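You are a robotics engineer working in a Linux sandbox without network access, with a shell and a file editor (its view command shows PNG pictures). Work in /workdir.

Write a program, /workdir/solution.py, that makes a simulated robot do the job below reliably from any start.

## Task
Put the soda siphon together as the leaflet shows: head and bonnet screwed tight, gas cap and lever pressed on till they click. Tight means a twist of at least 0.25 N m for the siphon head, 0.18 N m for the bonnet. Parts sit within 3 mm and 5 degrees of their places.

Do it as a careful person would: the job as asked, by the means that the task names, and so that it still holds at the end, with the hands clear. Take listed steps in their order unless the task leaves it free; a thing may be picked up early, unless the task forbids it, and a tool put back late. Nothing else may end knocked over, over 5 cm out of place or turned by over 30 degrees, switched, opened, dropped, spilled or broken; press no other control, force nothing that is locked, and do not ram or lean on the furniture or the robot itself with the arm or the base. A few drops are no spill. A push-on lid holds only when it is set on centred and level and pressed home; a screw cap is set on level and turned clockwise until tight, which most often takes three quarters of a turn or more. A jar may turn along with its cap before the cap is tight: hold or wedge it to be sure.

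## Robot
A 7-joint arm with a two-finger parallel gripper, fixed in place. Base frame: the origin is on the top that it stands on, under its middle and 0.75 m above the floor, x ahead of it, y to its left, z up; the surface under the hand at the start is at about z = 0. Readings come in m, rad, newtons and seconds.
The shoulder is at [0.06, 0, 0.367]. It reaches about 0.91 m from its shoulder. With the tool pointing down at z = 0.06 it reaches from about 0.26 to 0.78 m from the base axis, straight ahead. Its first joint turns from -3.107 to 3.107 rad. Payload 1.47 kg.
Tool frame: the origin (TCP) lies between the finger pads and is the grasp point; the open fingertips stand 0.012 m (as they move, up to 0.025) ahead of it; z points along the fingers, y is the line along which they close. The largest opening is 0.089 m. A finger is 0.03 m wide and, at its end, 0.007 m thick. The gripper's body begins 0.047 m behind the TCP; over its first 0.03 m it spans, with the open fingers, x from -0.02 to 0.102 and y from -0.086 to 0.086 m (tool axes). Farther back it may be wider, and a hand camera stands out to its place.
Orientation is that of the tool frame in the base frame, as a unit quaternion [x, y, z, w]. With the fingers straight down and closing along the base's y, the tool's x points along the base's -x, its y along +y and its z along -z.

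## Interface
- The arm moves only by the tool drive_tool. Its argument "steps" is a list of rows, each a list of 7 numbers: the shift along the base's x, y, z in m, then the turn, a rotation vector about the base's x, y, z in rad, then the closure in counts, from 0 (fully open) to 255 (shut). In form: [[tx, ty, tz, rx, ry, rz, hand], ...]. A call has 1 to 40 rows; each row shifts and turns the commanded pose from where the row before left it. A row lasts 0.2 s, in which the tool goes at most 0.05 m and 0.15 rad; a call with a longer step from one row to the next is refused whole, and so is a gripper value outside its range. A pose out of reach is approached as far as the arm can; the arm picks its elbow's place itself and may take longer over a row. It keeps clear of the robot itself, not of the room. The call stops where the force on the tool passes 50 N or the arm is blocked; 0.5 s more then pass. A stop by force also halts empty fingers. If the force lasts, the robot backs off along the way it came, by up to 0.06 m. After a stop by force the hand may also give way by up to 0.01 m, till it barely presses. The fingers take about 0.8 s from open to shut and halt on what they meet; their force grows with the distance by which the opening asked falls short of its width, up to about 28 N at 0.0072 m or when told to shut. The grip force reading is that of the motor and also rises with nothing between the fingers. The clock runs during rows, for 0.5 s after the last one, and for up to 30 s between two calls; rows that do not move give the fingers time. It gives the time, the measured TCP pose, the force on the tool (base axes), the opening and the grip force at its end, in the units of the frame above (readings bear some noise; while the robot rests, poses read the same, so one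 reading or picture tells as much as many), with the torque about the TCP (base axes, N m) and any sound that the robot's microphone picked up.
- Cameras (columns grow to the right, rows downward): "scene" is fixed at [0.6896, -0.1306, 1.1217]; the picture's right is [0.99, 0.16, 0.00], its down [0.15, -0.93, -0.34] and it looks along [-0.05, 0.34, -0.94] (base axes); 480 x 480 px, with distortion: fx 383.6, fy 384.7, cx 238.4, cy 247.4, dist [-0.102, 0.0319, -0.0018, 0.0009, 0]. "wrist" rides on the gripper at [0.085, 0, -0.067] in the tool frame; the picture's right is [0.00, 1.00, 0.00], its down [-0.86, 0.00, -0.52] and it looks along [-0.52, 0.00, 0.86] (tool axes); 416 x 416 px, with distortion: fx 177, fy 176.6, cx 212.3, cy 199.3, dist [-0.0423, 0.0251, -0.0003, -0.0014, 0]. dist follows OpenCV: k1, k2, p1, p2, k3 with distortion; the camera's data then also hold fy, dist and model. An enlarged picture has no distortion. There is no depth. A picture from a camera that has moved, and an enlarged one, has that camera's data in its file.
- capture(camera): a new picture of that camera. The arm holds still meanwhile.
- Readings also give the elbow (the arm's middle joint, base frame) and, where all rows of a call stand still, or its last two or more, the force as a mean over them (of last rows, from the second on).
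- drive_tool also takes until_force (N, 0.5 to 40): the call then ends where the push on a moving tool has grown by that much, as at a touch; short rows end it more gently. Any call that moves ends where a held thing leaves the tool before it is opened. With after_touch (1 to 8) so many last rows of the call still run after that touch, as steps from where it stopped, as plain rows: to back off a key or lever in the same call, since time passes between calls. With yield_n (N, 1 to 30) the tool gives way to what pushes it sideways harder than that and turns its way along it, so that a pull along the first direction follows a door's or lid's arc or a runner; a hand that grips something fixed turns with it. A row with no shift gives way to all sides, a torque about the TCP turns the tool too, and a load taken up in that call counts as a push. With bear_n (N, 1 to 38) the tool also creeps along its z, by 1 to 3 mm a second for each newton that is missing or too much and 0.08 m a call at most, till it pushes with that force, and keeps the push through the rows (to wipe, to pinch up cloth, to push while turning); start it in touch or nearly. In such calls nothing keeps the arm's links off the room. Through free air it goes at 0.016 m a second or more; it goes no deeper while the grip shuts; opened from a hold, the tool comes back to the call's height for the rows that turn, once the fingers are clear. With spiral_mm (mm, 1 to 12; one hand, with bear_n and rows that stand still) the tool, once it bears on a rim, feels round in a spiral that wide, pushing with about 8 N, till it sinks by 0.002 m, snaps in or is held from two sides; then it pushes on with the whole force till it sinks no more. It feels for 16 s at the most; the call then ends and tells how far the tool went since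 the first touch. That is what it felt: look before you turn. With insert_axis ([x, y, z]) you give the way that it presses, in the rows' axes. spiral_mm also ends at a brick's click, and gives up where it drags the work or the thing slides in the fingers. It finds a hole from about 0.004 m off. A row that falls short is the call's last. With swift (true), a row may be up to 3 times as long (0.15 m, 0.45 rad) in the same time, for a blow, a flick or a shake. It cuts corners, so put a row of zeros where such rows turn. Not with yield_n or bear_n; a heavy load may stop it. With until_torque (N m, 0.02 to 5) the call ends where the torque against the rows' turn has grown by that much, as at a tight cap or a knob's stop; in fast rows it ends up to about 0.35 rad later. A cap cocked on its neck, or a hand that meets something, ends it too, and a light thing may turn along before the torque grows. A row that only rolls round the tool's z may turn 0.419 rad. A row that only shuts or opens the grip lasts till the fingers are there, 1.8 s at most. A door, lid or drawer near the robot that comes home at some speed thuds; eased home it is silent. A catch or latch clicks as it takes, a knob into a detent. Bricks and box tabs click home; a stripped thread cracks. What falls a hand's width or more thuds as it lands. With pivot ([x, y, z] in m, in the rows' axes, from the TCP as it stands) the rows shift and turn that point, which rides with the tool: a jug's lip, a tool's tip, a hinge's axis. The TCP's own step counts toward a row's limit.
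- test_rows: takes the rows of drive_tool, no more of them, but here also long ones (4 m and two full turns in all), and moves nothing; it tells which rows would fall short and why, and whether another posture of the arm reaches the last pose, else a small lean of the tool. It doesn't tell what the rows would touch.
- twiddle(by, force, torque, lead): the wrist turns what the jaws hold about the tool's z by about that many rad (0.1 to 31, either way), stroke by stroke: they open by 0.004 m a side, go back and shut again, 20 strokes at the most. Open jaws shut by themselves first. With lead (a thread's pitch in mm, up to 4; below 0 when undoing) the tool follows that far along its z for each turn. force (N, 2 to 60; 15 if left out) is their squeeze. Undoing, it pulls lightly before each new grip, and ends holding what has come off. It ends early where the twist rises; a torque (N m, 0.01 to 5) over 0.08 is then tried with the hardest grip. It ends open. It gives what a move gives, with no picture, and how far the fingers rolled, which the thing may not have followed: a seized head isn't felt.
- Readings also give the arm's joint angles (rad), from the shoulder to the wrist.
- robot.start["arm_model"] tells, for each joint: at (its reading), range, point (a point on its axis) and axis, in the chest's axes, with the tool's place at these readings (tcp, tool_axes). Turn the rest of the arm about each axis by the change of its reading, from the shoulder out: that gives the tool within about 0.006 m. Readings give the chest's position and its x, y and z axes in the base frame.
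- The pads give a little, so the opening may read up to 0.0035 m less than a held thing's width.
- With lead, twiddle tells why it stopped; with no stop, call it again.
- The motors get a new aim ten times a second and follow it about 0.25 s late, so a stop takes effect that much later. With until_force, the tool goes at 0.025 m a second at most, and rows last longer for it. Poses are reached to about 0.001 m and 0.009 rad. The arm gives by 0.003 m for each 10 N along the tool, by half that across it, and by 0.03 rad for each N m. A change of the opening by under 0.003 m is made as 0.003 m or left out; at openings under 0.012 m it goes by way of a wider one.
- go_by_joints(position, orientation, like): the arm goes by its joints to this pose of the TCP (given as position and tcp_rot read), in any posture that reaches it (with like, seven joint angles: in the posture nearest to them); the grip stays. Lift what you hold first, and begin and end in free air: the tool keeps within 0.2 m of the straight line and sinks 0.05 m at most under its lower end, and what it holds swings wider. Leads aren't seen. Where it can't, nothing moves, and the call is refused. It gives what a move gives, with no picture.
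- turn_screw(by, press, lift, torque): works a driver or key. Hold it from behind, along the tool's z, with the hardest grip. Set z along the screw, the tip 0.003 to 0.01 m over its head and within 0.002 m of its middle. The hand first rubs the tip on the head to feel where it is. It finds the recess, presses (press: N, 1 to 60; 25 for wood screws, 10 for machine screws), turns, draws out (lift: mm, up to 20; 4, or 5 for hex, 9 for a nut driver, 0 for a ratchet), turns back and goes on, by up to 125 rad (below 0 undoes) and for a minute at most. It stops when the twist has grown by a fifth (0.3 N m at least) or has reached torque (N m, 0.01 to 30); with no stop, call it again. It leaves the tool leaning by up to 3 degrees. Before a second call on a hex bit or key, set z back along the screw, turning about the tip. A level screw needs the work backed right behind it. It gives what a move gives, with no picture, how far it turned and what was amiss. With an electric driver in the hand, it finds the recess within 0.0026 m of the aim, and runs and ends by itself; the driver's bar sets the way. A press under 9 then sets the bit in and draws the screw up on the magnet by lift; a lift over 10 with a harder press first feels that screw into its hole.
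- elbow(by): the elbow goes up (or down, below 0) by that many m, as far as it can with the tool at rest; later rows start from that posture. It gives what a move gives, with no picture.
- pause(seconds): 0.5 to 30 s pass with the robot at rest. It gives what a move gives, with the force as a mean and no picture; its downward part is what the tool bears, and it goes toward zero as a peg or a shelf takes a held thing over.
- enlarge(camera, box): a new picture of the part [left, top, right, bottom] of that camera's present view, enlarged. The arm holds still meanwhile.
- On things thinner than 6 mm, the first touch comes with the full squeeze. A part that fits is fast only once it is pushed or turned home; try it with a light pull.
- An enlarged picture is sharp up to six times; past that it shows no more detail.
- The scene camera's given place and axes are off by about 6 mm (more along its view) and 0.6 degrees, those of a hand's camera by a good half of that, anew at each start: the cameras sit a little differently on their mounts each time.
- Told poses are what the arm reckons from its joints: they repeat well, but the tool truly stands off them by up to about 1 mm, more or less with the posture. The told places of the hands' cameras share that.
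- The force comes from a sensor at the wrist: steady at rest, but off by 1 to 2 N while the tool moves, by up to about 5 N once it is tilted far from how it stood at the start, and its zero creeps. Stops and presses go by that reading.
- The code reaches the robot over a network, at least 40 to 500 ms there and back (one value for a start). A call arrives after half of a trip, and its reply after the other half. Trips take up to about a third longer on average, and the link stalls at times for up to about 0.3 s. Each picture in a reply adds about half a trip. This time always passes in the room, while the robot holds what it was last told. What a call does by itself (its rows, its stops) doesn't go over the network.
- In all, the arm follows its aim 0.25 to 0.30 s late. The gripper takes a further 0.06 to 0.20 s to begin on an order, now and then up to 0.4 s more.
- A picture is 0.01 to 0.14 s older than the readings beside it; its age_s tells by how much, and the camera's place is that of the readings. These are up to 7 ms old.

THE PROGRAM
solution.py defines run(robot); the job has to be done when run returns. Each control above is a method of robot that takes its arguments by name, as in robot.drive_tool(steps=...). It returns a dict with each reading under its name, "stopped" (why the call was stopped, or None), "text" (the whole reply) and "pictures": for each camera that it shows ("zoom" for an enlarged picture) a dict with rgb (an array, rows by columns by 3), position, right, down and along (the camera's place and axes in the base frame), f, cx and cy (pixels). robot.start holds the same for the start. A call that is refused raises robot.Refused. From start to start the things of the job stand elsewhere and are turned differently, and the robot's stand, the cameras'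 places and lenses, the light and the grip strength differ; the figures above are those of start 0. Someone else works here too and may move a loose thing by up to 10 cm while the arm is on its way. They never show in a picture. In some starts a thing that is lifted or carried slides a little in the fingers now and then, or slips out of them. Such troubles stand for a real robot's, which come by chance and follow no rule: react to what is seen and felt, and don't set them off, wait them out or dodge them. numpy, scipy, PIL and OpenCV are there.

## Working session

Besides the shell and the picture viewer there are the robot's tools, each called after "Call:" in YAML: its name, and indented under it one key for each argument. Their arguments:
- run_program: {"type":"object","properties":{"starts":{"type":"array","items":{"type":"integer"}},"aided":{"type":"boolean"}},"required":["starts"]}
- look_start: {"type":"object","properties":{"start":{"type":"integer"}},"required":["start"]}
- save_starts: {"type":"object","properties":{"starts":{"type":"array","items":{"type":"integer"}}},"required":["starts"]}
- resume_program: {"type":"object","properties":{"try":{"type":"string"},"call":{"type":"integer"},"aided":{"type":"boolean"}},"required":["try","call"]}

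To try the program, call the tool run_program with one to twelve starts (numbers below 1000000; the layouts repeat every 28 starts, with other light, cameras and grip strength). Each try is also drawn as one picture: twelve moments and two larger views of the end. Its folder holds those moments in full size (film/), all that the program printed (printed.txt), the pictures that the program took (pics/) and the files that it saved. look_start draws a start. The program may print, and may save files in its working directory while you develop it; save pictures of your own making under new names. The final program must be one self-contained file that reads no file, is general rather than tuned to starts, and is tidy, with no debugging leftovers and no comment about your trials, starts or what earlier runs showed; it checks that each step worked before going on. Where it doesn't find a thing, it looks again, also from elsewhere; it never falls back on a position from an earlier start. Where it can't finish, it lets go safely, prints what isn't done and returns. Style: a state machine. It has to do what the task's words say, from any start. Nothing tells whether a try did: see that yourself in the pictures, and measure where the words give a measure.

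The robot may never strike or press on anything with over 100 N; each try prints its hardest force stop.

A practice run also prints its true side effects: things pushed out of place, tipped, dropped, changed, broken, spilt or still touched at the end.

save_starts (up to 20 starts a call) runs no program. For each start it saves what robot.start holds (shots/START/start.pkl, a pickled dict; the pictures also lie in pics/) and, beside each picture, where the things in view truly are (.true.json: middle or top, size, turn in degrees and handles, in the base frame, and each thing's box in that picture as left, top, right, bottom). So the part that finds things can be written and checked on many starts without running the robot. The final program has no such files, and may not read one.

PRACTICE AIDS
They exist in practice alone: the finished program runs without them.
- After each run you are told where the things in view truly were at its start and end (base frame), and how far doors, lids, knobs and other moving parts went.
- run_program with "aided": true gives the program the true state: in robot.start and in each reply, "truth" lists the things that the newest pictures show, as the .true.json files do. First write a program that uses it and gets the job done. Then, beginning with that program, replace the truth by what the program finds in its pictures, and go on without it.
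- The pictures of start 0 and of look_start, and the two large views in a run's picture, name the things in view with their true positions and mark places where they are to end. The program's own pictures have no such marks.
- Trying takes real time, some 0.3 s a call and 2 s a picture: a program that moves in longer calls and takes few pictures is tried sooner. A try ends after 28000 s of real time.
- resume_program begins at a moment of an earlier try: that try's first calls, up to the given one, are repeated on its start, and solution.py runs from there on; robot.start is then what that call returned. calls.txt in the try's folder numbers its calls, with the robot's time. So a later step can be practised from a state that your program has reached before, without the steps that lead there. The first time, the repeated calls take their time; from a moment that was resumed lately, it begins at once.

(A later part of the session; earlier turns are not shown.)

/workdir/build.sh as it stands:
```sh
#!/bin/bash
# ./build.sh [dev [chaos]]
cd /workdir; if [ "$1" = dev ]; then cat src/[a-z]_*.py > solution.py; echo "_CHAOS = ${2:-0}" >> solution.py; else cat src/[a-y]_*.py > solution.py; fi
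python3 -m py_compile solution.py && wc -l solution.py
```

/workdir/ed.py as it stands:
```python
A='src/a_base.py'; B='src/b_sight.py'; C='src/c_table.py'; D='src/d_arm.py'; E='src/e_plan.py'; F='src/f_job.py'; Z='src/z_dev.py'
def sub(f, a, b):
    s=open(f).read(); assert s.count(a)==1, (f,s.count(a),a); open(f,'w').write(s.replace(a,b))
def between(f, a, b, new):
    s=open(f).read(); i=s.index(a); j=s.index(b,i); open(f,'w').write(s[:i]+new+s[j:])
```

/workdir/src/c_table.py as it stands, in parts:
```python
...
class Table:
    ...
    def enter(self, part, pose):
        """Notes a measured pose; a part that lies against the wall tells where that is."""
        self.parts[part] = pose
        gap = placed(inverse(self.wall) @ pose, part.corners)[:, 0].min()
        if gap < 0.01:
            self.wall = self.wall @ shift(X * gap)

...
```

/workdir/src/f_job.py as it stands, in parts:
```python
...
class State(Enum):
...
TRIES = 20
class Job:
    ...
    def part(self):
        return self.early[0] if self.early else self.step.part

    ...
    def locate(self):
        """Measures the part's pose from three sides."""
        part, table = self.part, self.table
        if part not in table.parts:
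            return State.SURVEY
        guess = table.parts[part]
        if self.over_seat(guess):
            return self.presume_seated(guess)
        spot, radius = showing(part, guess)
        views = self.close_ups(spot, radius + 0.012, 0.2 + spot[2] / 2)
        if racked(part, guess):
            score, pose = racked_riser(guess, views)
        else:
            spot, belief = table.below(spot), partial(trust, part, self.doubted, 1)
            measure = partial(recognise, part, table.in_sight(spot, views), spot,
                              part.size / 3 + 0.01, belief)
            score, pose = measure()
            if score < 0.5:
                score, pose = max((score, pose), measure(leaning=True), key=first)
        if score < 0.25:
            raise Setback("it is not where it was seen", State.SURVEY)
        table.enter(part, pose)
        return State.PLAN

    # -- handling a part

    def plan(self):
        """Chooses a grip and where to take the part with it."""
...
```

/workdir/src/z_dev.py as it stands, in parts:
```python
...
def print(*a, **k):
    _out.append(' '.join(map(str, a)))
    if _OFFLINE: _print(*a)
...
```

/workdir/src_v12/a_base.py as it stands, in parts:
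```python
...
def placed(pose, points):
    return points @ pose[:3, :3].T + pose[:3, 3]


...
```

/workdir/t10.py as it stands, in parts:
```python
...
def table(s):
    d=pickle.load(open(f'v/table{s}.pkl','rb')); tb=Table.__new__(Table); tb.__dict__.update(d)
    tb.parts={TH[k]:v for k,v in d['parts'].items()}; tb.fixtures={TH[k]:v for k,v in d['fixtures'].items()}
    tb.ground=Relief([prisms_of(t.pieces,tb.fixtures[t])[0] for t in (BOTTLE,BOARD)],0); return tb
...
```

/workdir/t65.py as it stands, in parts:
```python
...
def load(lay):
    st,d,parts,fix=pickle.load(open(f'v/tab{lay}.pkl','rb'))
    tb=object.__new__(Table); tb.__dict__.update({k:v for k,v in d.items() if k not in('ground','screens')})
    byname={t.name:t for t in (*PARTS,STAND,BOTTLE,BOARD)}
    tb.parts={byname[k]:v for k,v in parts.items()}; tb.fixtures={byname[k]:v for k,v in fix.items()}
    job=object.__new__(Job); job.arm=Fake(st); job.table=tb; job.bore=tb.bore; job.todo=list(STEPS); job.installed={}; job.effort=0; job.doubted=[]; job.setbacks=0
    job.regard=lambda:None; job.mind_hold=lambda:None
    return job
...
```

Call:
run_program:
  starts: [102,106,111,65,99,104]
  aided: true

```text
start 102: the program ran to its end; ended at 1308 s after 663 calls; force stops 0; side effects: none; picture: runs/060_start102/film.png
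truly, at the start (base frame, m): riser tube middle [0.322, 0.235, 0.101], turned -20.0 degrees; neck seal middle [0.181, -0.038, 0.004], turned 121.0 degrees; valve spring middle [0.427, 0.031, 0.016], turned 119.0 degrees; valve pin middle [0.262, 0.074, 0.021], turned 51.0 degrees; siphon head middle [0.7, -0.383, 0.02], turned -71.0 degrees; bonnet middle [0.514, -0.195, 0.014], turned 35.0 degrees; gas cap middle [0.396, -0.139, 0.008], turned -87.0 degrees; soda lever middle [0.617, -0.027, 0.02], turned 146.0 degrees; siphon bottle middle [0.456, -0.039, 0.088], turned -45.0 degrees
truly, at the end (base frame, m): valve pin middle [0.456, -0.039, 0.22], turned -9.0 degrees; siphon head middle [0.448, -0.034, 0.182], turned -121.0 degrees; bonnet middle [0.456, -0.039, 0.212], turned 179.0 degrees; gas cap middle [0.488, -0.059, 0.189], turned -122.0 degrees; soda lever middle [0.471, -0.049, 0.236], turned -122.0 degrees; siphon bottle middle [0.456, -0.039, 0.088], turned -45.0 degrees; peg board middle [0.369, 0.202, 0.084], turned -20.0 degrees; leaflet middle [0.82, 0.042, 0.133], turned -44.0 degrees
crowd bonnet to gas cap
valve spring, LOCATE: it is not where it was seen
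neck seal, PICK: the fingers shut to 21.3 mm
neck seal, LOCATE: it is not where it was seen
The siphon is put together.
calls 663 t=1308 cpu 156

start 106: the program ran to its end; ended at 1045 s after 584 calls; force stops 0; side effects: none; picture: runs/060_start106/film.png
truly, at the start (base frame, m): riser tube middle [0.647, -0.245, 0.101], turned -143.0 degrees; neck seal middle [0.381, -0.112, 0.004], turned 46.0 degrees; valve spring middle [0.706, -0.375, 0.011], turned -4.0 degrees; valve pin middle [0.256, -0.414, 0.021], turned 105.0 degrees; siphon head middle [0.136, -0.268, 0.02], turned -80.0 degrees; bonnet middle [0.023, -0.275, 0.014], turned 69.0 degrees; gas cap middle [-0.003, -0.325, 0.008], turned 95.0 degrees; soda lever middle [0.238, -0.143, 0.02], turned 131.0 degrees; siphon bottle middle [0.35, -0.295, 0.088], turned 180.0 degrees; peg board middle [0.594, -0.266, 0.084], turned -143.0 degrees
truly, at the end (base frame, m): valve pin middle [0.35, -0.295, 0.22], turned -90.0 degrees; siphon head middle [0.353, -0.303, 0.182], turned 18.0 degrees; bonnet middle [0.35, -0.295, 0.212], turned -178.0 degrees; gas cap middle [0.338, -0.259, 0.189], turned -156.0 degrees; soda lever middle [0.344, -0.278, 0.236], turned 20.0 degrees; siphon bottle middle [0.35, -0.295, 0.088], turned -180.0 degrees; peg board middle [0.594, -0.265, 0.084], turned -143.0 degrees; leaflet middle [0.146, -0.547, 0.133], turned 178.0 degrees
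crowd bonnet to valve pin
The siphon is put together.
calls 584 t=1045 cpu 115

start 111: the program ran to its end; ended at 3830 s after 2273 calls; force stops 0; side effects: none; picture: runs/060_start111/film.png
truly, at the start (base frame, m): riser tube middle [0.176, 0.453, 0.101], turned -6.0 degrees; neck seal middle [0.333, 0.285, 0.004], turned 36.0 degrees; valve pin middle [0.451, 0.416, 0.021], turned -162.0 degrees; siphon head middle [0.636, 0.374, 0.02], turned -4.0 degrees; bonnet middle [0.341, 0.199, 0.014], turned 31.0 degrees; gas cap middle [0.717, 0.198, 0.008], turned 84.0 degrees; soda lever middle [0.818, 0.346, 0.02], turned -116.0 degrees; peg board middle [0.229, 0.432, 0.084], turned -6.0 degrees; gas cartridge box middle [0.03, 0.645, 0.036], turned 6.0 degrees; siphon bottle middle [0.45, 0.295, 0.088], turned 0.0 degrees
truly, at the end (base frame, m): gas cap middle [0.489, 0.297, 0.189], turned 87.0 degrees; soda lever middle [0.818, 0.346, 0.02], turned -116.0 degrees; siphon bottle middle [0.451, 0.295, 0.088], turned 0.0 degrees; leaflet middle [0.749, 0.56, 0.133], turned -7.0 degrees
crowd soda lever to valve pin
soda lever, PLAN: there is no way to take it
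soda lever, PLAN: there is no way to take it
soda lever, PLAN: there is no way to take it
soda lever, PLAN: there is no way to take it
soda lever, PLAN: there is no way to take it
soda lever, PLAN: there is no way to take it
soda lever, PLAN: there is no way to take it
soda lever, LOCATE: it is not where it was seen
soda lever, PLAN: there is no way to take it
soda lever, PLAN: there is no way to take it
soda lever, PLAN: there is no way to take it
soda lever, LOCATE: it is not where it was seen
soda lever, LOCATE: it is not where it was seen
soda lever, PLAN: there is no way to take it
soda lever, PLAN: there is no way to take it
soda lever, PLAN: there is no way to take it
soda lever, LOCATE: it is not where it was seen
soda lever, LOCATE: it is not where it was seen
soda lever, PLAN: there is no way to take it
soda lever, LOCATE: it is not where it was seen
Not done: soda lever
calls 2273 t=3830 cpu 1805

start 65: the program ran to its end; ended at 1124 s after 636 calls; force stops 0; side effects: none; picture: runs/060_start65/film.png
truly, at the start (base frame, m): riser tube middle [0.662, 0.257, 0.101], turned -121.0 degrees; neck seal middle [0.815, 0.226, 0.004], turned -40.0 degrees; valve spring middle [0.71, 0.129, 0.011], turned -78.0 degrees; valve pin middle [0.443, -0.048, 0.026], turned 15.0 degrees; siphon head middle [0.284, -0.186, 0.02], turned -169.0 degrees; bonnet middle [0.156, -0.083, 0.014], turned 57.0 degrees; gas cap middle [0.383, 0.137, 0.008], turned -57.0 degrees; soda lever middle [0.25, 0.025, 0.02], turned -92.0 degrees; siphon bottle middle [0.456, 0.039, 0.088], turned -135.0 degrees
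truly, at the end (base frame, m): valve pin middle [0.456, 0.039, 0.22], turned 67.0 degrees; siphon head middle [0.448, 0.044, 0.182], turned -123.0 degrees; bonnet middle [0.456, 0.039, 0.212], turned -106.0 degrees; gas cap middle [0.488, 0.018, 0.189], turned -92.0 degrees; soda lever middle [0.471, 0.029, 0.236], turned -124.0 degrees; siphon bottle middle [0.456, 0.039, 0.088], turned -134.0 degrees; peg board middle [0.62, 0.218, 0.084], turned -121.0 degrees
crowd soda lever to valve spring
valve spring, PICK: the fingers shut to 8.3 mm
gas cap, PICK: the fingers shut to 10.0 mm
gas cap, LOCATE: it is not where it was seen
The siphon is put together.
calls 636 t=1124 cpu 108

start 99: the program ran to its end; ended at 1083 s after 567 calls; force stops 0; side effects: none; picture: runs/060_start99/film.png
truly, at the start (base frame, m): riser tube middle [0.329, 0.081, 0.101], turned -59.0 degrees; neck seal middle [0.387, -0.133, 0.004], turned 2.0 degrees; valve spring middle [0.376, 0.043, 0.025], turned -33.0 degrees; valve pin middle [0.513, 0.068, 0.021], turned 11.0 degrees; siphon head middle [0.741, -0.236, 0.02], turned 23.0 degrees; bonnet middle [0.574, -0.455, 0.014], turned -98.0 degrees; gas cap middle [0.694, -0.355, 0.008], turned -56.0 degrees; soda lever middle [0.671, -0.156, 0.02], turned 106.0 degrees; siphon bottle middle [0.527, -0.109, 0.088], turned -45.0 degrees; peg board middle [0.344, 0.026, 0.084], turned -59.0 degrees
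truly, at the end (base frame, m): valve pin middle [0.527, -0.109, 0.22], turned -122.0 degrees; siphon head middle [0.534, -0.115, 0.182], turned 50.0 degrees; bonnet middle [0.527, -0.109, 0.212], turned 29.0 degrees; gas cap middle [0.498, -0.085, 0.189], turned 8.0 degrees; soda lever middle [0.513, -0.098, 0.236], turned 51.0 degrees; siphon bottle middle [0.527, -0.109, 0.088], turned -45.0 degrees; peg board middle [0.344, 0.026, 0.084], turned -59.0 degrees; leaflet middle [0.906, -0.056, 0.133], turned -39.0 degrees
riser tube, FIND_BOTTLE: it found no way there; nothing moved
crowd bonnet to neck seal
siphon head, PICK: the fingers shut to 36.0 mm
The siphon is put together.
calls 567 t=1083 cpu 112

start 104: the program ran to its end; ended at 1166 s after 642 calls; force stops 0; side effects: none; picture: runs/060_start104/film.png
truly, at the start (base frame, m): riser tube middle [0.257, 0.131, 0.101], turned -18.0 degrees; neck seal middle [0.473, 0.091, 0.004], turned -76.0 degrees; valve spring middle [0.319, 0.278, 0.011], turned 177.0 degrees; valve pin middle [0.453, 0.136, 0.021], turned 98.0 degrees; siphon head middle [0.653, 0.316, 0.02], turned -56.0 degrees; bonnet middle [0.529, 0.301, 0.014], turned -34.0 degrees; gas cap middle [0.716, 0.146, 0.008], turned -131.0 degrees; soda lever middle [0.799, 0.119, 0.02], turned -150.0 degrees
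truly, at the end (base frame, m): valve pin middle [0.551, 0.195, 0.22], turned -124.0 degrees; siphon head middle [0.559, 0.195, 0.182], turned 87.0 degrees; bonnet middle [0.55, 0.195, 0.212], turned -86.0 degrees; gas cap middle [0.512, 0.197, 0.189], turned 48.0 degrees; soda lever middle [0.532, 0.196, 0.236], turned 88.0 degrees; siphon bottle middle [0.55, 0.195, 0.088], turned 1.0 degrees; peg board middle [0.305, 0.1, 0.084], turned -18.0 degrees
crowd bonnet to valve pin
bonnet, PICK: it has been moved
bonnet, LOCATE: it is not where it was seen
The siphon is put together.
calls 642 t=1166 cpu 128
```

```bash
cd /workdir && echo 111; grep -n -m12 "lever\|early" runs/060_start111/dev.txt | cut -c1-160; for s in 65 99 102 104; do echo == $s; grep -B9 -A9 -h "PICK:\|FIND_BOTTLE:" runs/060_start$s/dev.txt | cut -c1-170; done
```

```text
111
5:    riser tube [175.3 452.1] e1 | neck seal [333.4 285.1] e0 | siphon head [636.9 374.5] e2 | valve spring [471.3 121.5] e1 | valve pin [450.4 415.7] e1 | bon
7:    early ['soda lever']
8:crowd soda lever to valve pin
9:[55 t=66] locate soda lever
11:[62 t=108] plan soda lever
152:[432 t=831] locate soda lever
154:[438 t=840] plan soda lever
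155:soda lever, PLAN: there is no way to take it
156:[438 t=840] recover soda lever
157:[438 t=840] survey soda lever
158:    soda lever [816.9 347.6] e2
159:[487 t=942] locate soda lever
== 65
[301 t=542] check siphon head
    check siphon head sup 0.80 moved [-1.5  1.6  1.2] yaw 1.1 err [-0.9  0.   1. ] lean 0.3/0 yaw -0.5
[307 t=551] locate valve spring
    located sup 0.54  err [-1.1 -1.6  0. ] lean 0.1/0
[314 t=564] plan valve spring
    tilt 15>15 width 11.6 final True goal [455.4  38.6 197. ]
[314 t=564] pick valve spring
    pre-grasp sup 0.62 moved [ 0.1 -0.1 -0. ] err [-1.  -1.7  0. ] lean 0.2/0
    grip 8.3 0.0 F [-0.1 -0.2 -0.3]
valve spring, PICK: the fingers shut to 8.3 mm
[323 t=578] recover valve spring
[326 t=581] locate valve spring
    located sup 0.52  err [-0.8 -1.1  0. ] lean 0.3/0
[333 t=592] plan valve spring
    tilt 15>15 width 11.6 final True goal [455.4  38.6 197. ]
[333 t=592] pick valve spring
    pre-grasp sup 0.63 moved [ 0.1 -0.1 -0. ] err [-0.7 -1.2  0. ] lean 0.4/0
    grip 12.1 17.8 F [ 0.2  0.  -0.1]
[340 t=604] place valve spring
--
    check siphon head sup 0.59 moved [-0.3 -0.3  1.2] yaw -1.0 err [-1.4  0.   1. ] lean 0.2/0 yaw -0.6
    check bonnet sup 0.91 moved [-0.8 -0.6  0.1] yaw 0.0 err [-0.8 -0.8  0.6] lean 0.1/0
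[491 t=906] locate gas cap
    located sup 0.83  err [-0.3 -0.5 -0.5] lean 0.1/0
[499 t=916] plan gas cap
    tilt 0>0 width 18.0 final True goal [486.1  16.8 181. ]
[499 t=916] pick gas cap
    pre-grasp sup 0.98 moved [ 0.3  0.5 -0. ] err [ 0.   0.  -0.5] lean 0.1/0
    grip 10.0 0.2 F [ 0.   0.1 -0.1]
gas cap, PICK: the fingers shut to 10.0 mm
[508 t=934] recover gas cap
[511 t=939] locate gas cap
    located sup 0.00  err [-310.  -134.    -0.5] lean 0.0/0
gas cap, LOCATE: it is not where it was seen
[517 t=947] recover gas cap
[517 t=947] survey gas cap
    gas cap [309.6 136.7] e3 | soda lever [671.6 138.7] e2
[534 t=960] locate gas cap
    located sup 0.86  err [-1.5 -0.  -0.5] lean 0.2/0
== 99
[0 t=0] find_bottle riser tube
      refused go_by_joints it found no way there; nothing moved
riser tube, FIND_BOTTLE: it found no way there; nothing moved
[3 t=3] recover riser tube
[3 t=3] find_bottle riser tube
[19 t=30] measure_bottle riser tube
    bore [ 526.9 -109.2  170. ] [0.527, -0.109, 0.088] mount [-0.4 -3.   3.8 -5.   0.1  0.2]
[43 t=58] survey riser tube
    riser tube [329.8  82.5] e2 | neck seal [ 386.8 -131.6] e1 | siphon head [ 741.8 -236.9] e2 | valve spring [377.   44.6] e2 | valve pin [514.4  68.3] e1 | bonnet [ 57
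[59 t=71] prepare riser tube
    early []
crowd bonnet to neck seal
--
    held sups [0.34, 0.37, 0.36, 0.34] open 21.1 moved [0. 0. 0.] before: err [0.4 0.5 0.9] lean 28.6/28 yaw 1.0 after: err [0.4 0.5 0.9] lean 28.6/28 yaw 1.0
    touch True part z 10.7 tool [ 439.6 -318.9   65.3] F [-0.1 -0.7  0.5]
[192 t=349] locate siphon head
    located sup 0.58  err [-0.3  1.7  0.2] lean 0.4/0 yaw -0.4
[200 t=361] plan siphon head
    tilt 0>0 width 43.6 final True goal [ 526.9 -109.2  157. ]
[200 t=361] pick siphon head
    pre-grasp sup 0.31 moved [-1.4  1.3  0. ] err [ 15.3 -44.    0.2] lean 0.4/0 yaw 8.4
    grip 36.0 0.1 F [-0.2  0.2  0.2]
siphon head, PICK: the fingers shut to 36.0 mm
[207 t=374] recover siphon head
[210 t=378] locate siphon head
    located sup 0.36  err [  3.7 -16.7   0.1] lean 0.1/0 yaw -179.8
[216 t=388] plan siphon head
    tilt 0>0 width 43.6 final True goal [ 526.9 -109.2  157. ]
[216 t=388] pick siphon head
    pre-grasp sup 0.64 moved [-0.4 -0.6  0.1] err [  3.3 -17.2   0.2] lean 0.1/0 yaw 179.7
    grip 44.0 22.2 F [0.1 0.  0.1]
[223 t=413] place siphon head
== 102
    held sups [0.64, 0.33, 0.21, 0.17] open 23.2 moved [0.2 0.1 0.4] before: err [-0.6 -1.4  0.2] lean 0.2/1 after: err [-0.4 -1.3  0.6] lean 0.1/1
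    touch True part z 0.7 tool [ 417.9 -306.4   32. ] F [-0.1  0.3 -0.2]
[237 t=440] locate neck seal
    located sup 0.89  err [0.5 0.2 0. ] lean 0.0/0
[244 t=451] plan neck seal
    tilt 0>0 width 26.0 final True goal [456.6 -38.7 174. ]
[244 t=451] pick neck seal
    pre-grasp sup 0.97 moved [0.2 0.1 0.1] err [0.7 0.3 0.1] lean 0.1/0
    grip 21.3 0.0 F [-0.2 -0.2 -0.2]
neck seal, PICK: the fingers shut to 21.3 mm
[251 t=466] recover neck seal
[254 t=470] locate neck seal
    located sup 0.00  err [-338.  248.    0.] lean 0.0/0
neck seal, LOCATE: it is not where it was seen
[260 t=479] recover neck seal
[260 t=479] survey neck seal
    neck seal [ 338.4 -248.3] e1 | siphon head [ 699.4 -383.2] e1 | valve spring [488.7 350.2] e3 | valve pin [263.7  74.7] e2 | bonnet [ 397.3 -162.2] e1 | gas cap [ 396
[277 t=496] locate neck seal
    located sup 0.84  err [ 0.7 -0.2  0. ] lean 0.0/0
== 104
[403 t=720] check valve pin
    check siphon head sup 0.66 moved [-0.   0.1  0.2] yaw 0.0 err [ 1.2 -0.2 -0. ] lean 0.1/0 yaw 0.2
    check valve pin sup 0.95 moved [ 0.5  0.4 -1.1] yaw 0.0 err [ 0.4  0.3 -1.1] lean 0.0/0
[413 t=733] locate bonnet
    located sup 0.85  err [-0.1  0.5 -0.4] lean 0.4/0
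[419 t=742] plan bonnet
    tilt 0>0 width 30.8 final True goal [550.3 195.3 199. ]
[419 t=742] pick bonnet
    pre-grasp sup 0.00 moved [0. 0. 0.] err [ -6.1 -85.5  -0.4] lean 0.4/0
bonnet, PICK: it has been moved
[421 t=750] recover bonnet
[421 t=750] locate bonnet
    located sup 0.00  err [-401.  -315.    -0.5] lean 0.0/0
bonnet, LOCATE: it is not where it was seen
[427 t=759] recover bonnet
[427 t=759] survey bonnet
    bonnet [402.2 315.3] e1 | gas cap [715.1 146.3] e1 | soda lever [797.5 119.6] e1
[444 t=773] locate bonnet
    located sup 0.83  err [ 0.2  0.4 -0.4] lean 0.4/0
```

```bash
cd /workdir && grep -l "found no way" runs/0[3-6]*/printed.txt | while read f; do echo $f $(grep -c "found no way" $f) $(grep -m1 "found no way" $f); done; python3 - <<'EOF'
import pickle,numpy as np
np.set_printoptions(precision=2,suppress=True,linewidth=170)
for d in ('060_start99','039_start99'):
    s,L=pickle.load(open(f'runs/{d}/log.pkl','rb')); print(d,s['position'],s['joint angles'])
    for n,k,r in L[:8]:
        print(n,{a:np.array(b) for a,b in k.items() if a in('position','like')}, r if isinstance(r,tuple) else np.array(r.get('joint angles')))
EOF
```

```text
runs/031_start30/printed.txt 1 siphon head, SET_DOWN: it found no way there; nothing moved
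runs/038_start95/printed.txt 1 riser tube, PLACE: it found no way there; nothing moved
runs/039_start99/printed.txt 1 riser tube, FIND_BOTTLE: it found no way there; nothing moved
runs/044_start106/printed.txt 4 siphon head, SURVEY: it found no way there; nothing moved
runs/044_start110/printed.txt 1 valve spring, SET_DOWN: it found no way there; nothing moved
runs/044_start113/printed.txt 3 neck seal, SURVEY: it found no way there; nothing moved
runs/059_start134/printed.txt 4 siphon head, SURVEY: it found no way there; nothing moved
runs/060_start99/printed.txt 1 riser tube, FIND_BOTTLE: it found no way there; nothing moved
060_start99 [0.4579, -0.0693, 0.2954] [-1.716, -0.937, 1.243, 2.258, 0.887, 1.395, 2.262]
drive_tool {} [-1.71 -0.93  1.19  2.22  0.84  1.44  2.28]
go_by_joints {'position': array([ 0.39, -0.09,  0.44]), 'like': array([-1.11, -0.79,  0.6 ,  2.28,  0.43,  1.36,  2.6 ])} [-1.09 -0.79  0.59  2.29  0.42  1.35  2.61]
go_by_joints {'position': array([ 0.34, -0.15,  0.45]), 'like': array([-0.53, -0.7 ,  0.  ,  2.35,  0.05,  1.31,  2.9 ])} ('refused', 'it found no way there; nothing moved')
go_by_joints {'position': array([ 0.29, -0.22,  0.45]), 'like': array([-0.8 , -0.7 ,  0.  ,  2.34,  0.07,  1.31,  2.78])} [-0.81 -0.7   0.01  2.34  0.08  1.31  2.77]
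enlarge {} None
go_by_joints {'position': array([ 0.36, -0.12,  0.45]), 'like': array([-0.25, -0.71, -0.1 ,  2.34, -0.04,  1.31, -0.1 ])} [-0.24 -0.72 -0.1   2.35 -0.05  1.31 -0.1 ]
go_by_joints {'position': array([ 0.38, -0.  ,  0.45]), 'like': array([ 0.31, -0.73, -0.21,  2.35, -0.17,  1.32, -2.97])} [ 0.35 -0.73 -0.23  2.34 -0.19  1.32 -2.95]
enlarge {} None
039_start99 [0.4579, -0.0693, 0.2954] [-1.716, -0.937, 1.243, 2.258, 0.887, 1.395, 2.262]
drive_tool {} [-1.71 -0.93  1.19  2.22  0.84  1.44  2.28]
go_by_joints {'position': array([ 0.39, -0.09,  0.44]), 'like': array([-1.11, -0.79,  0.6 ,  2.28,  0.43,  1.36,  2.6 ])} [-1.09 -0.79  0.59  2.28  0.42  1.36  2.61]
go_by_joints {'position': array([ 0.34, -0.15,  0.45]), 'like': array([-0.53, -0.7 ,  0.  ,  2.35,  0.05,  1.31,  2.9 ])} ('refused', 'it found no way there; nothing moved')
go_by_joints {'position': array([ 0.29, -0.22,  0.45]), 'like': array([-0.8 , -0.7 ,  0.  ,  2.34,  0.07,  1.31,  2.78])} [-0.81 -0.7   0.01  2.34  0.08  1.31  2.77]
enlarge {} None
go_by_joints {'position': array([ 0.36, -0.12,  0.45]), 'like': array([-0.25, -0.71, -0.1 ,  2.34, -0.04,  1.31, -0.1 ])} [-0.24 -0.72 -0.11  2.35 -0.05  1.31 -0.1 ]
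go_by_joints {'position': array([ 0.38, -0.  ,  0.45]), 'like': array([ 0.31, -0.73, -0.21,  2.35, -0.17,  1.32, -2.97])} [ 0.34 -0.73 -0.23  2.34 -0.19  1.32 -2.96]
enlarge {} None
```

```bash
cd /workdir && python3 - <<'EOF'
from ed import *
sub(F,'''        table.enter(part, pose)
        return State.PLAN
''','''        table.enter(part, pose)
        if np.linalg.norm(placed(pose - guess, part.middle)) > 0.015 and self.effort < TRIES:
            self.effort += 2
            return State.LOCATE
        return State.PLAN
''')
sub(F,'''        """Measures the part's pose from three sides."""''','''        """Measures the part's pose from three sides; once more if it was not in their middle."""''')
EOF
./build.sh dev 0.25 && awk 'length>100' src/[a-y]_*.py
```

```text
2125 solution.py
```

Call:
run_program:
  starts: [111,106,61,76,95,84,110,103]
  aided: true

```text
start 111: the program ran to its end; ended at 4789 s after 2605 calls; force stops 0; side effects: none; picture: runs/061_start111/film.png
truly, at the start (base frame, m): riser tube middle [0.176, 0.453, 0.101], turned -6.0 degrees; neck seal middle [0.333, 0.285, 0.004], turned 36.0 degrees; valve pin middle [0.451, 0.416, 0.021], turned -162.0 degrees; siphon head middle [0.636, 0.374, 0.02], turned -4.0 degrees; bonnet middle [0.341, 0.199, 0.014], turned 31.0 degrees; gas cap middle [0.717, 0.198, 0.008], turned 84.0 degrees; soda lever middle [0.818, 0.346, 0.02], turned -116.0 degrees; peg board middle [0.229, 0.432, 0.084], turned -6.0 degrees; gas cartridge box middle [0.03, 0.645, 0.036], turned 6.0 degrees; siphon bottle middle [0.45, 0.295, 0.088], turned 0.0 degrees
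truly, at the end (base frame, m): valve pin middle [0.45, 0.294, 0.22], turned -28.0 degrees; siphon head middle [0.459, 0.297, 0.182], turned 103.0 degrees; bonnet middle [0.45, 0.295, 0.212], turned 34.0 degrees; gas cap middle [0.413, 0.286, 0.189], turned -84.0 degrees; soda lever middle [0.433, 0.291, 0.236], turned 103.0 degrees; siphon bottle middle [0.45, 0.295, 0.088], turned 0.0 degrees; peg board middle [0.229, 0.432, 0.084], turned -6.0 degrees; leaflet middle [0.749, 0.56, 0.133], turned -7.0 degrees
siphon head, SET_DOWN: a move was cut short (the held thing left the tool; the commanded pose is now the measu
siphon head, PICK: the fingers shut to 15.3 mm
soda lever, PLACE: a move was cut short (the held thing left the tool)
soda lever, CHECK: it is not in its place
soda lever, LOCATE: it is not where it was seen
soda lever, LOCATE: it is not where it was seen
soda lever, LOCATE: it is not where it was seen
soda lever, LOCATE: it is not where it was seen
soda lever, LOCATE: it is not where it was seen
soda lever, LOCATE: it is not where it was seen
soda lever, LOCATE: it is not where it was seen
soda lever, LOCATE: it is not where it was seen
soda lever, LOCATE: it is not where it was seen
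soda lever, LOCATE: it is not where it was seen
soda lever, LOCATE: it is not where it was seen
soda lever, LOCATE: it is not where it was seen
soda lever, LOCATE: it is not where it was seen
soda lever, LOCATE: it is not where it was seen
soda lever, LOCATE: it is not where it was seen
soda lever, LOCATE: it is not where it was seen
soda lever, LOCATE: it is not where it was seen
The siphon is put together.
calls 2605 t=4788 cpu 2783

start 106: the program ran to its end; ended at 1227 s after 747 calls; force stops 0; side effects: none; picture: runs/061_start106/film.png
truly, at the start (base frame, m): riser tube middle [0.647, -0.245, 0.101], turned -143.0 degrees; neck seal middle [0.381, -0.112, 0.004], turned 46.0 degrees; valve spring middle [0.706, -0.375, 0.011], turned -4.0 degrees; valve pin middle [0.256, -0.414, 0.021], turned 105.0 degrees; siphon head middle [0.136, -0.268, 0.02], turned -80.0 degrees; bonnet middle [0.023, -0.275, 0.014], turned 69.0 degrees; gas cap middle [-0.003, -0.325, 0.008], turned 95.0 degrees; soda lever middle [0.238, -0.143, 0.02], turned 131.0 degrees; siphon bottle middle [0.35, -0.295, 0.088], turned 180.0 degrees; peg board middle [0.594, -0.266, 0.084], turned -143.0 degrees
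truly, at the end (base frame, m): valve pin middle [0.35, -0.295, 0.22], turned 121.0 degrees; siphon head middle [0.352, -0.304, 0.182], turned 18.0 degrees; bonnet middle [0.349, -0.295, 0.212], turned -15.0 degrees; gas cap middle [0.337, -0.259, 0.189], turned -156.0 degrees; soda lever middle [0.344, -0.278, 0.236], turned 19.0 degrees; siphon bottle middle [0.349, -0.295, 0.088], turned -180.0 degrees; peg board middle [0.594, -0.265, 0.084], turned -143.0 degrees; leaflet middle [0.146, -0.547, 0.133], turned 178.0 degrees
neck seal, PLACE: it does not go on
neck seal, PLACE: a move was cut short (the held thing left the tool; the commanded pose is now the measured o
valve spring, PLACE: a move was cut short (the held thing left the tool)
valve spring, PLAN: there is no way to take it
The siphon is put together.
calls 747 t=1227 cpu 121

start 61: the program ran to its end; ended at 992 s after 603 calls; force stops 0; side effects: none; picture: runs/061_start61/film.png
truly, at the start (base frame, m): riser tube middle [0.291, 0.119, 0.101], turned 31.0 degrees; neck seal middle [0.357, 0.287, 0.004], turned -110.0 degrees; valve spring middle [0.655, 0.035, 0.011], turned -103.0 degrees; valve pin middle [0.619, 0.05, 0.021], turned -75.0 degrees; siphon head middle [0.615, 0.322, 0.02], turned 99.0 degrees; bonnet middle [0.482, 0.129, 0.014], turned 43.0 degrees; gas cap middle [0.53, 0.034, 0.008], turned -109.0 degrees; soda lever middle [0.736, 0.349, 0.02], turned -30.0 degrees; siphon bottle middle [0.6, 0.195, 0.088], turned 0.0 degrees; peg board middle [0.346, 0.134, 0.084], turned 31.0 degrees
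truly, at the end (base frame, m): valve pin middle [0.6, 0.195, 0.22], turned 68.0 degrees; siphon head middle [0.609, 0.195, 0.182], turned 85.0 degrees; bonnet middle [0.6, 0.195, 0.212], turned 34.0 degrees; gas cap middle [0.562, 0.198, 0.189], turned 74.0 degrees; soda lever middle [0.582, 0.197, 0.236], turned 85.0 degrees; siphon bottle middle [0.6, 0.195, 0.088], turned 0.0 degrees; peg board middle [0.346, 0.134, 0.084], turned 31.0 degrees; leaflet middle [0.796, 0.534, 0.133], turned 1.0 degrees
soda lever, PLACE: it meets something high above its place
The siphon is put together.
calls 603 t=992 cpu 71

start 76: the program ran to its end; ended at 1750 s after 962 calls; force stops 0; side effects: none; picture: runs/061_start76/film.png
truly, at the start (base frame, m): riser tube middle [0.257, 0.131, 0.101], turned -18.0 degrees; neck seal middle [0.473, 0.091, 0.004], turned -76.0 degrees; valve spring middle [0.319, 0.278, 0.011], turned 177.0 degrees; valve pin middle [0.453, 0.136, 0.021], turned 98.0 degrees; siphon head middle [0.653, 0.316, 0.02], turned -56.0 degrees; bonnet middle [0.529, 0.301, 0.014], turned -34.0 degrees; gas cap middle [0.716, 0.146, 0.008], turned -131.0 degrees; soda lever middle [0.799, 0.119, 0.02], turned -150.0 degrees; gas cartridge box middle [0.13, 0.545, 0.036], turned 6.0 degrees; peg board middle [0.305, 0.1, 0.084], turned -18.0 degrees
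truly, at the end (base frame, m): valve pin middle [0.55, 0.194, 0.22], turned -176.0 degrees; siphon head middle [0.559, 0.194, 0.182], turned 87.0 degrees; bonnet middle [0.55, 0.195, 0.212], turned -53.0 degrees; gas cap middle [0.512, 0.197, 0.189], turned 46.0 degrees; soda lever middle [0.532, 0.195, 0.236], turned 88.0 degrees; siphon bottle middle [0.55, 0.195, 0.088], turned 0.0 degrees; peg board middle [0.305, 0.1, 0.084], turned -18.0 degrees
neck seal, PLACE: a move was cut short (stopped in row 2: the held thing left the tool; the commanded pose is 
siphon head, PLACE: a move was cut short (the held thing left the tool)
siphon head, PICK: it has been moved
siphon head, LOCATE: it is not where it was seen
valve spring, PLACE: a move was cut short (the held thing left the tool)
bonnet, PLACE: a move was cut short (the held thing left the tool; the commanded pose is now the measured one)
bonnet, SET_DOWN: a move was cut short (the held thing left the tool)
bonnet, SET_DOWN: a move was cut short (the held thing left the tool; the commanded pose is now the measured o
The siphon is put together.
calls 962 t=1749 cpu 228

start 95: the program ran to its end; ended at 1433 s after 771 calls; force stops 0; side effects: none; picture: runs/061_start95/film.png
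truly, at the start (base frame, m): riser tube middle [0.676, 0.332, 0.101], turned -170.0 degrees; neck seal middle [0.729, 0.429, 0.004], turned 33.0 degrees; valve spring middle [0.498, 0.281, 0.006], turned -137.0 degrees; valve pin middle [0.4, 0.167, 0.021], turned 2.0 degrees; siphon head middle [0.473, -0.002, 0.02], turned -46.0 degrees; bonnet middle [0.313, -0.028, 0.014], turned 164.0 degrees; gas cap middle [0.586, 0.068, 0.008], turned 29.0 degrees; soda lever middle [0.269, 0.108, 0.02], turned -180.0 degrees; siphon bottle middle [0.527, 0.18, 0.088], turned -135.0 degrees; peg board middle [0.619, 0.337, 0.084], turned -170.0 degrees
truly, at the end (base frame, m): valve pin middle [0.526, 0.18, 0.22], turned 135.0 degrees; siphon head middle [0.536, 0.18, 0.182], turned 86.0 degrees; bonnet middle [0.527, 0.18, 0.212], turned 138.0 degrees; gas cap middle [0.489, 0.183, 0.189], turned -117.0 degrees; soda lever middle [0.509, 0.182, 0.236], turned 85.0 degrees; siphon bottle middle [0.527, 0.18, 0.088], turned -134.0 degrees; peg board middle [0.619, 0.337, 0.084], turned -171.0 degrees; leaflet middle [0.598, -0.202, 0.133], turned -139.0 degrees
neck seal, PLACE: a move was cut short (the held thing left the tool)
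valve pin, PLACE: it has slipped out of the fingers
gas cap, PLACE: a move was cut short (the held thing left the tool)
The siphon is put together.
calls 771 t=1433 cpu 170

start 84: the program ran to its end; ended at 2321 s after 1437 calls; force stops 0; side effects: sif lever on the floor; picture: runs/061_start84/film.png
truly, at the start (base frame, m): riser tube middle [0.315, 0.29, 0.101], turned -7.0 degrees; neck seal middle [0.579, 0.115, 0.004], turned 138.0 degrees; valve spring middle [0.441, 0.172, 0.011], turned -113.0 degrees; valve pin middle [0.429, 0.402, 0.021], turned 144.0 degrees; siphon head middle [0.71, 0.13, 0.02], turned -153.0 degrees; bonnet middle [0.802, 0.273, 0.014], turned -157.0 degrees; gas cap middle [0.585, 0.454, 0.008], turned -168.0 degrees; soda lever middle [0.858, 0.196, 0.02], turned 85.0 degrees; peg board middle [0.368, 0.269, 0.084], turned -7.0 degrees
truly, at the end (base frame, m): valve pin middle [0.601, 0.295, 0.22], turned 153.0 degrees; siphon head middle [0.61, 0.297, 0.182], turned 98.0 degrees; bonnet middle [0.6, 0.295, 0.212], turned 29.0 degrees; gas cap middle [0.563, 0.29, 0.189], turned 42.0 degrees; peg board middle [0.368, 0.269, 0.084], turned -7.0 degrees; siphon bottle middle [0.6, 0.295, 0.088], turned 1.0 degrees
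bonnet, PLACE: a move was cut short (the held thing left the tool)
bonnet, PLACE: a move was cut short (the held thing left the tool; the commanded pose is now the measured one)
gas cap, PLACE: a move was cut short (the held thing left the tool)
soda lever, PLACE: a move was cut short (the held thing left the tool; the commanded pose is now the measured 
soda lever, CHECK: it is not in its place
soda lever, LOCATE: it is not where it was seen
soda lever, SURVEY: it is not to be seen
soda lever, SURVEY: it is not to be seen
soda lever, SURVEY: it is not to be seen
soda lever, LOCATE: it is not where it was seen
soda lever, LOCATE: it is not where it was seen
soda lever, SURVEY: it is not to be seen
soda lever, SURVEY: it is not to be seen
Not done: soda lever
calls 1437 t=2320 cpu 624

start 110: the program ran to its end; ended at 2688 s after 1487 calls; force stops 0; side effects: none; picture: runs/061_start110/film.png
truly, at the start (base frame, m): riser tube middle [0.221, 0.453, 0.101], turned -25.0 degrees; neck seal middle [0.141, 0.222, 0.004], turned 174.0 degrees; valve spring middle [0.186, 0.385, 0.006], turned -34.0 degrees; valve pin middle [0.226, 0.22, 0.021], turned 147.0 degrees; siphon head middle [0.591, 0.226, 0.02], turned 126.0 degrees; bonnet middle [0.811, 0.18, 0.014], turned 41.0 degrees; gas cap middle [0.544, 0.34, 0.008], turned 47.0 degrees; soda lever middle [0.721, 0.218, 0.02], turned 43.0 degrees; siphon bottle middle [0.45, 0.295, 0.088], turned 0.0 degrees
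truly, at the end (base frame, m): valve pin middle [0.451, 0.295, 0.22], turned 5.0 degrees; siphon head middle [0.442, 0.293, 0.182], turned -79.0 degrees; bonnet middle [0.451, 0.295, 0.212], turned 149.0 degrees; gas cap middle [0.488, 0.303, 0.189], turned 46.0 degrees; soda lever middle [0.468, 0.299, 0.236], turned -79.0 degrees; siphon bottle middle [0.451, 0.295, 0.088], turned 0.0 degrees; peg board middle [0.265, 0.415, 0.084], turned -25.0 degrees; leaflet middle [0.756, 0.531, 0.133], turned -18.0 degrees
siphon head, PICK: it has been moved
siphon head, LOCATE: it is not where it was seen
valve spring, SET_DOWN: it found no way there; nothing moved
valve spring, PLAN: there is no way to take it
valve spring, LOCATE: it is not where it was seen
valve spring, LOCATE: it is not where it was seen
valve spring, LOCATE: it is not where it was seen
valve spring, LOCATE: it is not where it was seen
valve spring, LOCATE: it is not where it was seen
valve spring, PICK: the fingers shut to 9.6 mm
valve spring, SET_DOWN: a move was cut short (the held thing left the tool)
bonnet, SET_DOWN: a move was cut short (the held thing left the tool)
gas cap, PLACE: a move was cut short (the held thing left the tool)
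gas cap, LOCATE: it is not where it was seen
The siphon is put together.
calls 1487 t=2687 cpu 413

start 103: the program ran to its end; ended at 4334 s after 1940 calls; force stops 0; side effects: none; picture: runs/061_start103/film.png
truly, at the start (base frame, m): riser tube middle [0.386, 0.365, 0.101], turned 21.0 degrees; neck seal middle [0.547, 0.104, 0.004], turned -55.0 degrees; valve spring middle [0.461, 0.133, 0.011], turned 97.0 degrees; valve pin middle [0.281, 0.285, 0.021], turned -177.0 degrees; siphon head middle [0.75, 0.365, 0.02], turned -122.0 degrees; bonnet middle [0.765, 0.125, 0.014], turned 95.0 degrees; gas cap middle [0.734, 0.256, 0.008], turned -21.0 degrees; soda lever middle [0.595, 0.359, 0.02], turned 157.0 degrees; siphon bottle middle [0.6, 0.245, 0.088], turned 0.0 degrees
truly, at the end (base frame, m): riser tube middle [0.6, 0.245, 0.104], turned -30.0 degrees; neck seal middle [0.601, 0.246, 0.178], turned -86.0 degrees; valve spring middle [0.461, 0.133, 0.011], turned 97.0 degrees; valve pin middle [0.281, 0.285, 0.021], turned -177.0 degrees; siphon head middle [0.746, 0.397, 0.024], turned 129.0 degrees; bonnet middle [0.765, 0.125, 0.014], turned 95.0 degrees; gas cap middle [0.608, -0.025, 0.008], turned -26.0 degrees; soda lever middle [0.595, 0.359, 0.02], turned 157.0 degrees; siphon bottle middle [0.6, 0.245, 0.088], turned 0.0 degrees; peg board middle [0.442, 0.371, 0.084], turned 21.0 degrees; leaflet middle [0.841, 0.566, 0.133], turned 5.0 degrees
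gas cap, SET_DOWN: a move was cut short (the held thing left the tool)
siphon head, SET_DOWN: a move was cut short (the held thing left the tool)
siphon head, PLAN: there is no way to take it
siphon head, PLAN: there is no way to take it
siphon head, PLAN: there is no way to take it
siphon head, PLAN: there is no way to take it
siphon head, PLAN: there is no way to take it
siphon head, PLAN: there is no way to take it
siphon head, LOCATE: it is not where it was seen
siphon head, PLAN: there is no way to take it
siphon head, LOCATE: it is not where it was seen
siphon head, PLAN: there is no way to take it
siphon head, LOCATE: it is not where it was seen
siphon head, LOCATE: it is not where it was seen
siphon head, LOCATE: it is not where it was seen
siphon head, LOCATE: it is not where it was seen
siphon head, LOCATE: it is not where it was seen
siphon head, LOCATE: it is not where it was seen
siphon head, LOCATE: it is not where it was seen
siphon head, PLAN: there is no way to take it
siphon head, LOCATE: it is not where it was seen
Not done: siphon head, valve spring, valve pin, bonnet, gas cap, soda lever
calls 1940 t=4333 cpu 3852
```

```bash
cd /workdir; echo == 111; grep -A26 "CHAOS" runs/061_start111/dev.txt | tail -28 | cut -c1-150; grep -A1 "survey soda" runs/061_start111/dev.txt | grep -v "^\[\|^--" | cut -c1-60 | tr '\n' ' '; echo; tail -42 runs/061_start111/dev.txt | head -16 | cut -c1-150; echo == 103; grep -A16 "CHAOS" runs/061_start103/dev.txt | tail -18 | cut -c1-150;  echo == 61; grep -B12 -A8 "high above" runs/061_start61/dev.txt | cut -c1-170
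```

```text
== 111
--
    CHAOS drop at [558.7 223.6 213.6]
soda lever, PLACE: a move was cut short (the held thing left the tool)
[560 t=1024] recover soda lever
[563 t=1028] check soda lever
    check siphon head sup 0.47 moved [-0.   0.1  1.8] yaw -0.3 err [0.3 0.1 1.6] lean 0.0/0 yaw 0.1
    check soda lever sup 0.20 moved [ 1.1  1.2 -0.8] yaw 1.6 err [ 16.3  -3.7 -13.2] lean 0.0/46 yaw -155.7
soda lever, CHECK: it is not in its place
[572 t=1040] recover soda lever
[572 t=1040] survey soda lever
    soda lever [452.1 574.7] e268
[654 t=1128] locate soda lever
    located sup 0.00  err [-433.4 -307.  -228.3] lean 0.0/46 yaw 155.4
soda lever, LOCATE: it is not where it was seen
[660 t=1142] recover soda lever
[660 t=1142] survey soda lever
    soda lever [677.2 206.4] e248
[760 t=1358] locate soda lever
    located sup 0.00  err [-433.4 -307.  -228.3] lean 0.0/46 yaw 155.4
soda lever, LOCATE: it is not where it was seen
[766 t=1398] recover soda lever
[766 t=1398] survey soda lever
    soda lever [673.1 446.5] e262
[865 t=1510] locate soda lever
    located sup 0.00  err [-433.4 -307.  -228.3] lean 0.0/46 yaw 155.4
soda lever, LOCATE: it is not where it was seen
[872 t=1523] recover soda lever
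[872 t=1523] survey soda lever
    soda lever [452.1 574.7] e268     soda lever [677.2 206.4] e248     soda lever [673.1 446.5] e262     soda lever [488.6 547.7] e244     soda lever [671.2 182.4] e253     soda lever [388.9 549.7] e250     soda lever [478.5 531.9] e227     soda lever [651.3 173.5] e241     soda lever [419.2 564.8] e260     soda lever [673.8 234.8] e234     soda lever [378.5 514.4] e220     soda lever [671.5 110.3] e295     soda lever [373.1 552. ] e257     soda lever [374.9 532. ] e238     soda lever [601.4 138.6] e226     soda lever [443.2 205.3] e102     soda lever [651.6 392.8] e218     soda lever [406.8 451.4] e151 
    held sups [0.72, 0.65, 0.29, 0.19] open 38.7 moved [-0.   0.1  0.4] before: err [-1.   0.6 -0.3] lean 117.9/118 yaw 30.7 after: err [-1.   0.7  0.
    touch True part z 24.0 tool [611.2  99.7  38.2] F [ 0.1 -0.3 -0.2]
[2512 t=4646] locate soda lever
    located sup 1.16  err [-0.2  0.7 -0.5] lean 117.0/117 yaw 32.8
[2518 t=4656] plan soda lever
    tilt 59>33 width 38.8 final False goal [440.7  76.   12. ]
[2518 t=4656] pick soda lever
    pre-grasp sup 0.98 moved [-1.1 -0.2  0. ] err [-1.3  0.4 -0.5] lean 117.0/117 yaw 32.8
    grip 38.4 28.2 F [ 0.  -0.1  0. ]
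[2531 t=4682] set_down soda lever
    held sups [0.7, 0.32, 0.31, 0.25] open 38.4 moved [ 0.3  0.  -0.4] before: err [-0.5  0.8  1.5] lean 28.6/32 yaw 2.0 after: err [-0.2  0.8  1.2] l
    touch True part z 10.3 tool [449.3  63.9  32.3] F [-0.4 -0.8  0. ]
[2544 t=4699] locate soda lever
    located sup 0.80  err [-0.5  0.3  0.6] lean 0.2/0 yaw -0.1
[2551 t=4710] locate soda lever
    located sup 0.77  err [-0.5  0.5  0.5] lean 0.2/0 yaw -0.0
== 103
--
    CHAOS drop at [723.2 388.8  39.1]
siphon head, SET_DOWN: a move was cut short (the held thing left the tool)
[219 t=418] recover siphon head
[222 t=424] survey siphon head
    siphon head [744.5 397.2] e2 | valve spring [462.5 132.9] e2 | valve pin [282.4 283.6] e2 | bonnet [765.4 126.2] e1 | gas cap [610.  -24.9] e2 | s
[239 t=441] locate siphon head
    located sup 0.75  err [-2.7  0.9  0.4] lean 116.0/116 yaw 117.7
[245 t=468] plan siphon head
siphon head, PLAN: there is no way to take it
[245 t=468] recover siphon head
[245 t=468] survey siphon head
    siphon head [744.6 397.2] e2 | valve spring [462.5 132.5] e2 | valve pin [282.6 283.5] e2 | bonnet [765.5 126.3] e1 | gas cap [609.5 -25.1] e2 | s
[261 t=487] locate siphon head
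    located sup 0.73  err [-2.5  0.8  0.4] lean 116.0/116 yaw 117.8
[267 t=511] plan siphon head
siphon head, PLAN: there is no way to take it
[267 t=511] recover siphon head
== 61
    check siphon head sup 0.47 moved [-1.1  0.5  2.3] yaw -0.5 err [ 0.3 -0.3  2.1] lean 0.2/0 yaw 0.7
    check gas cap sup 0.91 moved [-0.6  1.7  0.8] yaw 0.5 err [ 0.3 -0.4  0.3] lean 0.0/0
[516 t=869] locate soda lever
    located sup 0.75  err [-0.4 -0.1  0.8] lean 0.6/0 yaw -0.5
[523 t=880] plan soda lever
    tilt 1>0 width 16.0 final True goal [599.3 195.5 216. ]
[523 t=880] pick soda lever
    pre-grasp sup 0.94 moved [-0.3  0.4 -0.2] err [-0.7  0.2  0.7] lean 0.6/0 yaw -0.4
    grip 16.7 22.0 F [ 0.  -0.2  0.1]
[530 t=892] place soda lever
    held sups [0.27, 0.33, 0.34, 0.29] open 16.7 moved [0. 0. 0.] before: err [-6.   0.3 25.8] lean 0.1/34 yaw -0.2 after: err [-6.   0.3 25.8] lean 0.1/34 yaw -0.2
    touch True part z 249.7 tool [599.6 195.8 289.9] F [ 0.3 -0.4 -0.4]
soda lever, PLACE: it meets something high above its place
[536 t=900] recover soda lever
[536 t=900] set_down soda lever
    held sups [0.33, 0.38, 0.36, 0.34] open 16.7 moved [0. 0. 0.] before: err [-4.4 -0.3 25.2] lean 0.5/30 yaw -0.5 after: err [-4.4 -0.3 25.2] lean 0.5/30 yaw -0.5
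    touch True part z 22.5 tool [477.9 378.3  62.7] F [ 0.  -0.2 -0.2]
[545 t=910] locate soda lever
    located sup 0.70  err [-0.  -0.1  0.9] lean 0.6/0 yaw -0.5
[551 t=919] locate soda lever
    located sup 0.76  err [0.1 0.  0.9] lean 0.6/0 yaw -0.5
```

```bash
cd /workdir && ./build.sh && cp -r src src_v13 && cp solution.py final_v13.py && awk 'length>100' solution.py; python3 -m pyflakes solution.py 2>/dev/null | head; grep -n "_CHAOS\|truth\|pickle\|open(" solution.py
```

```text
1956 solution.py
```

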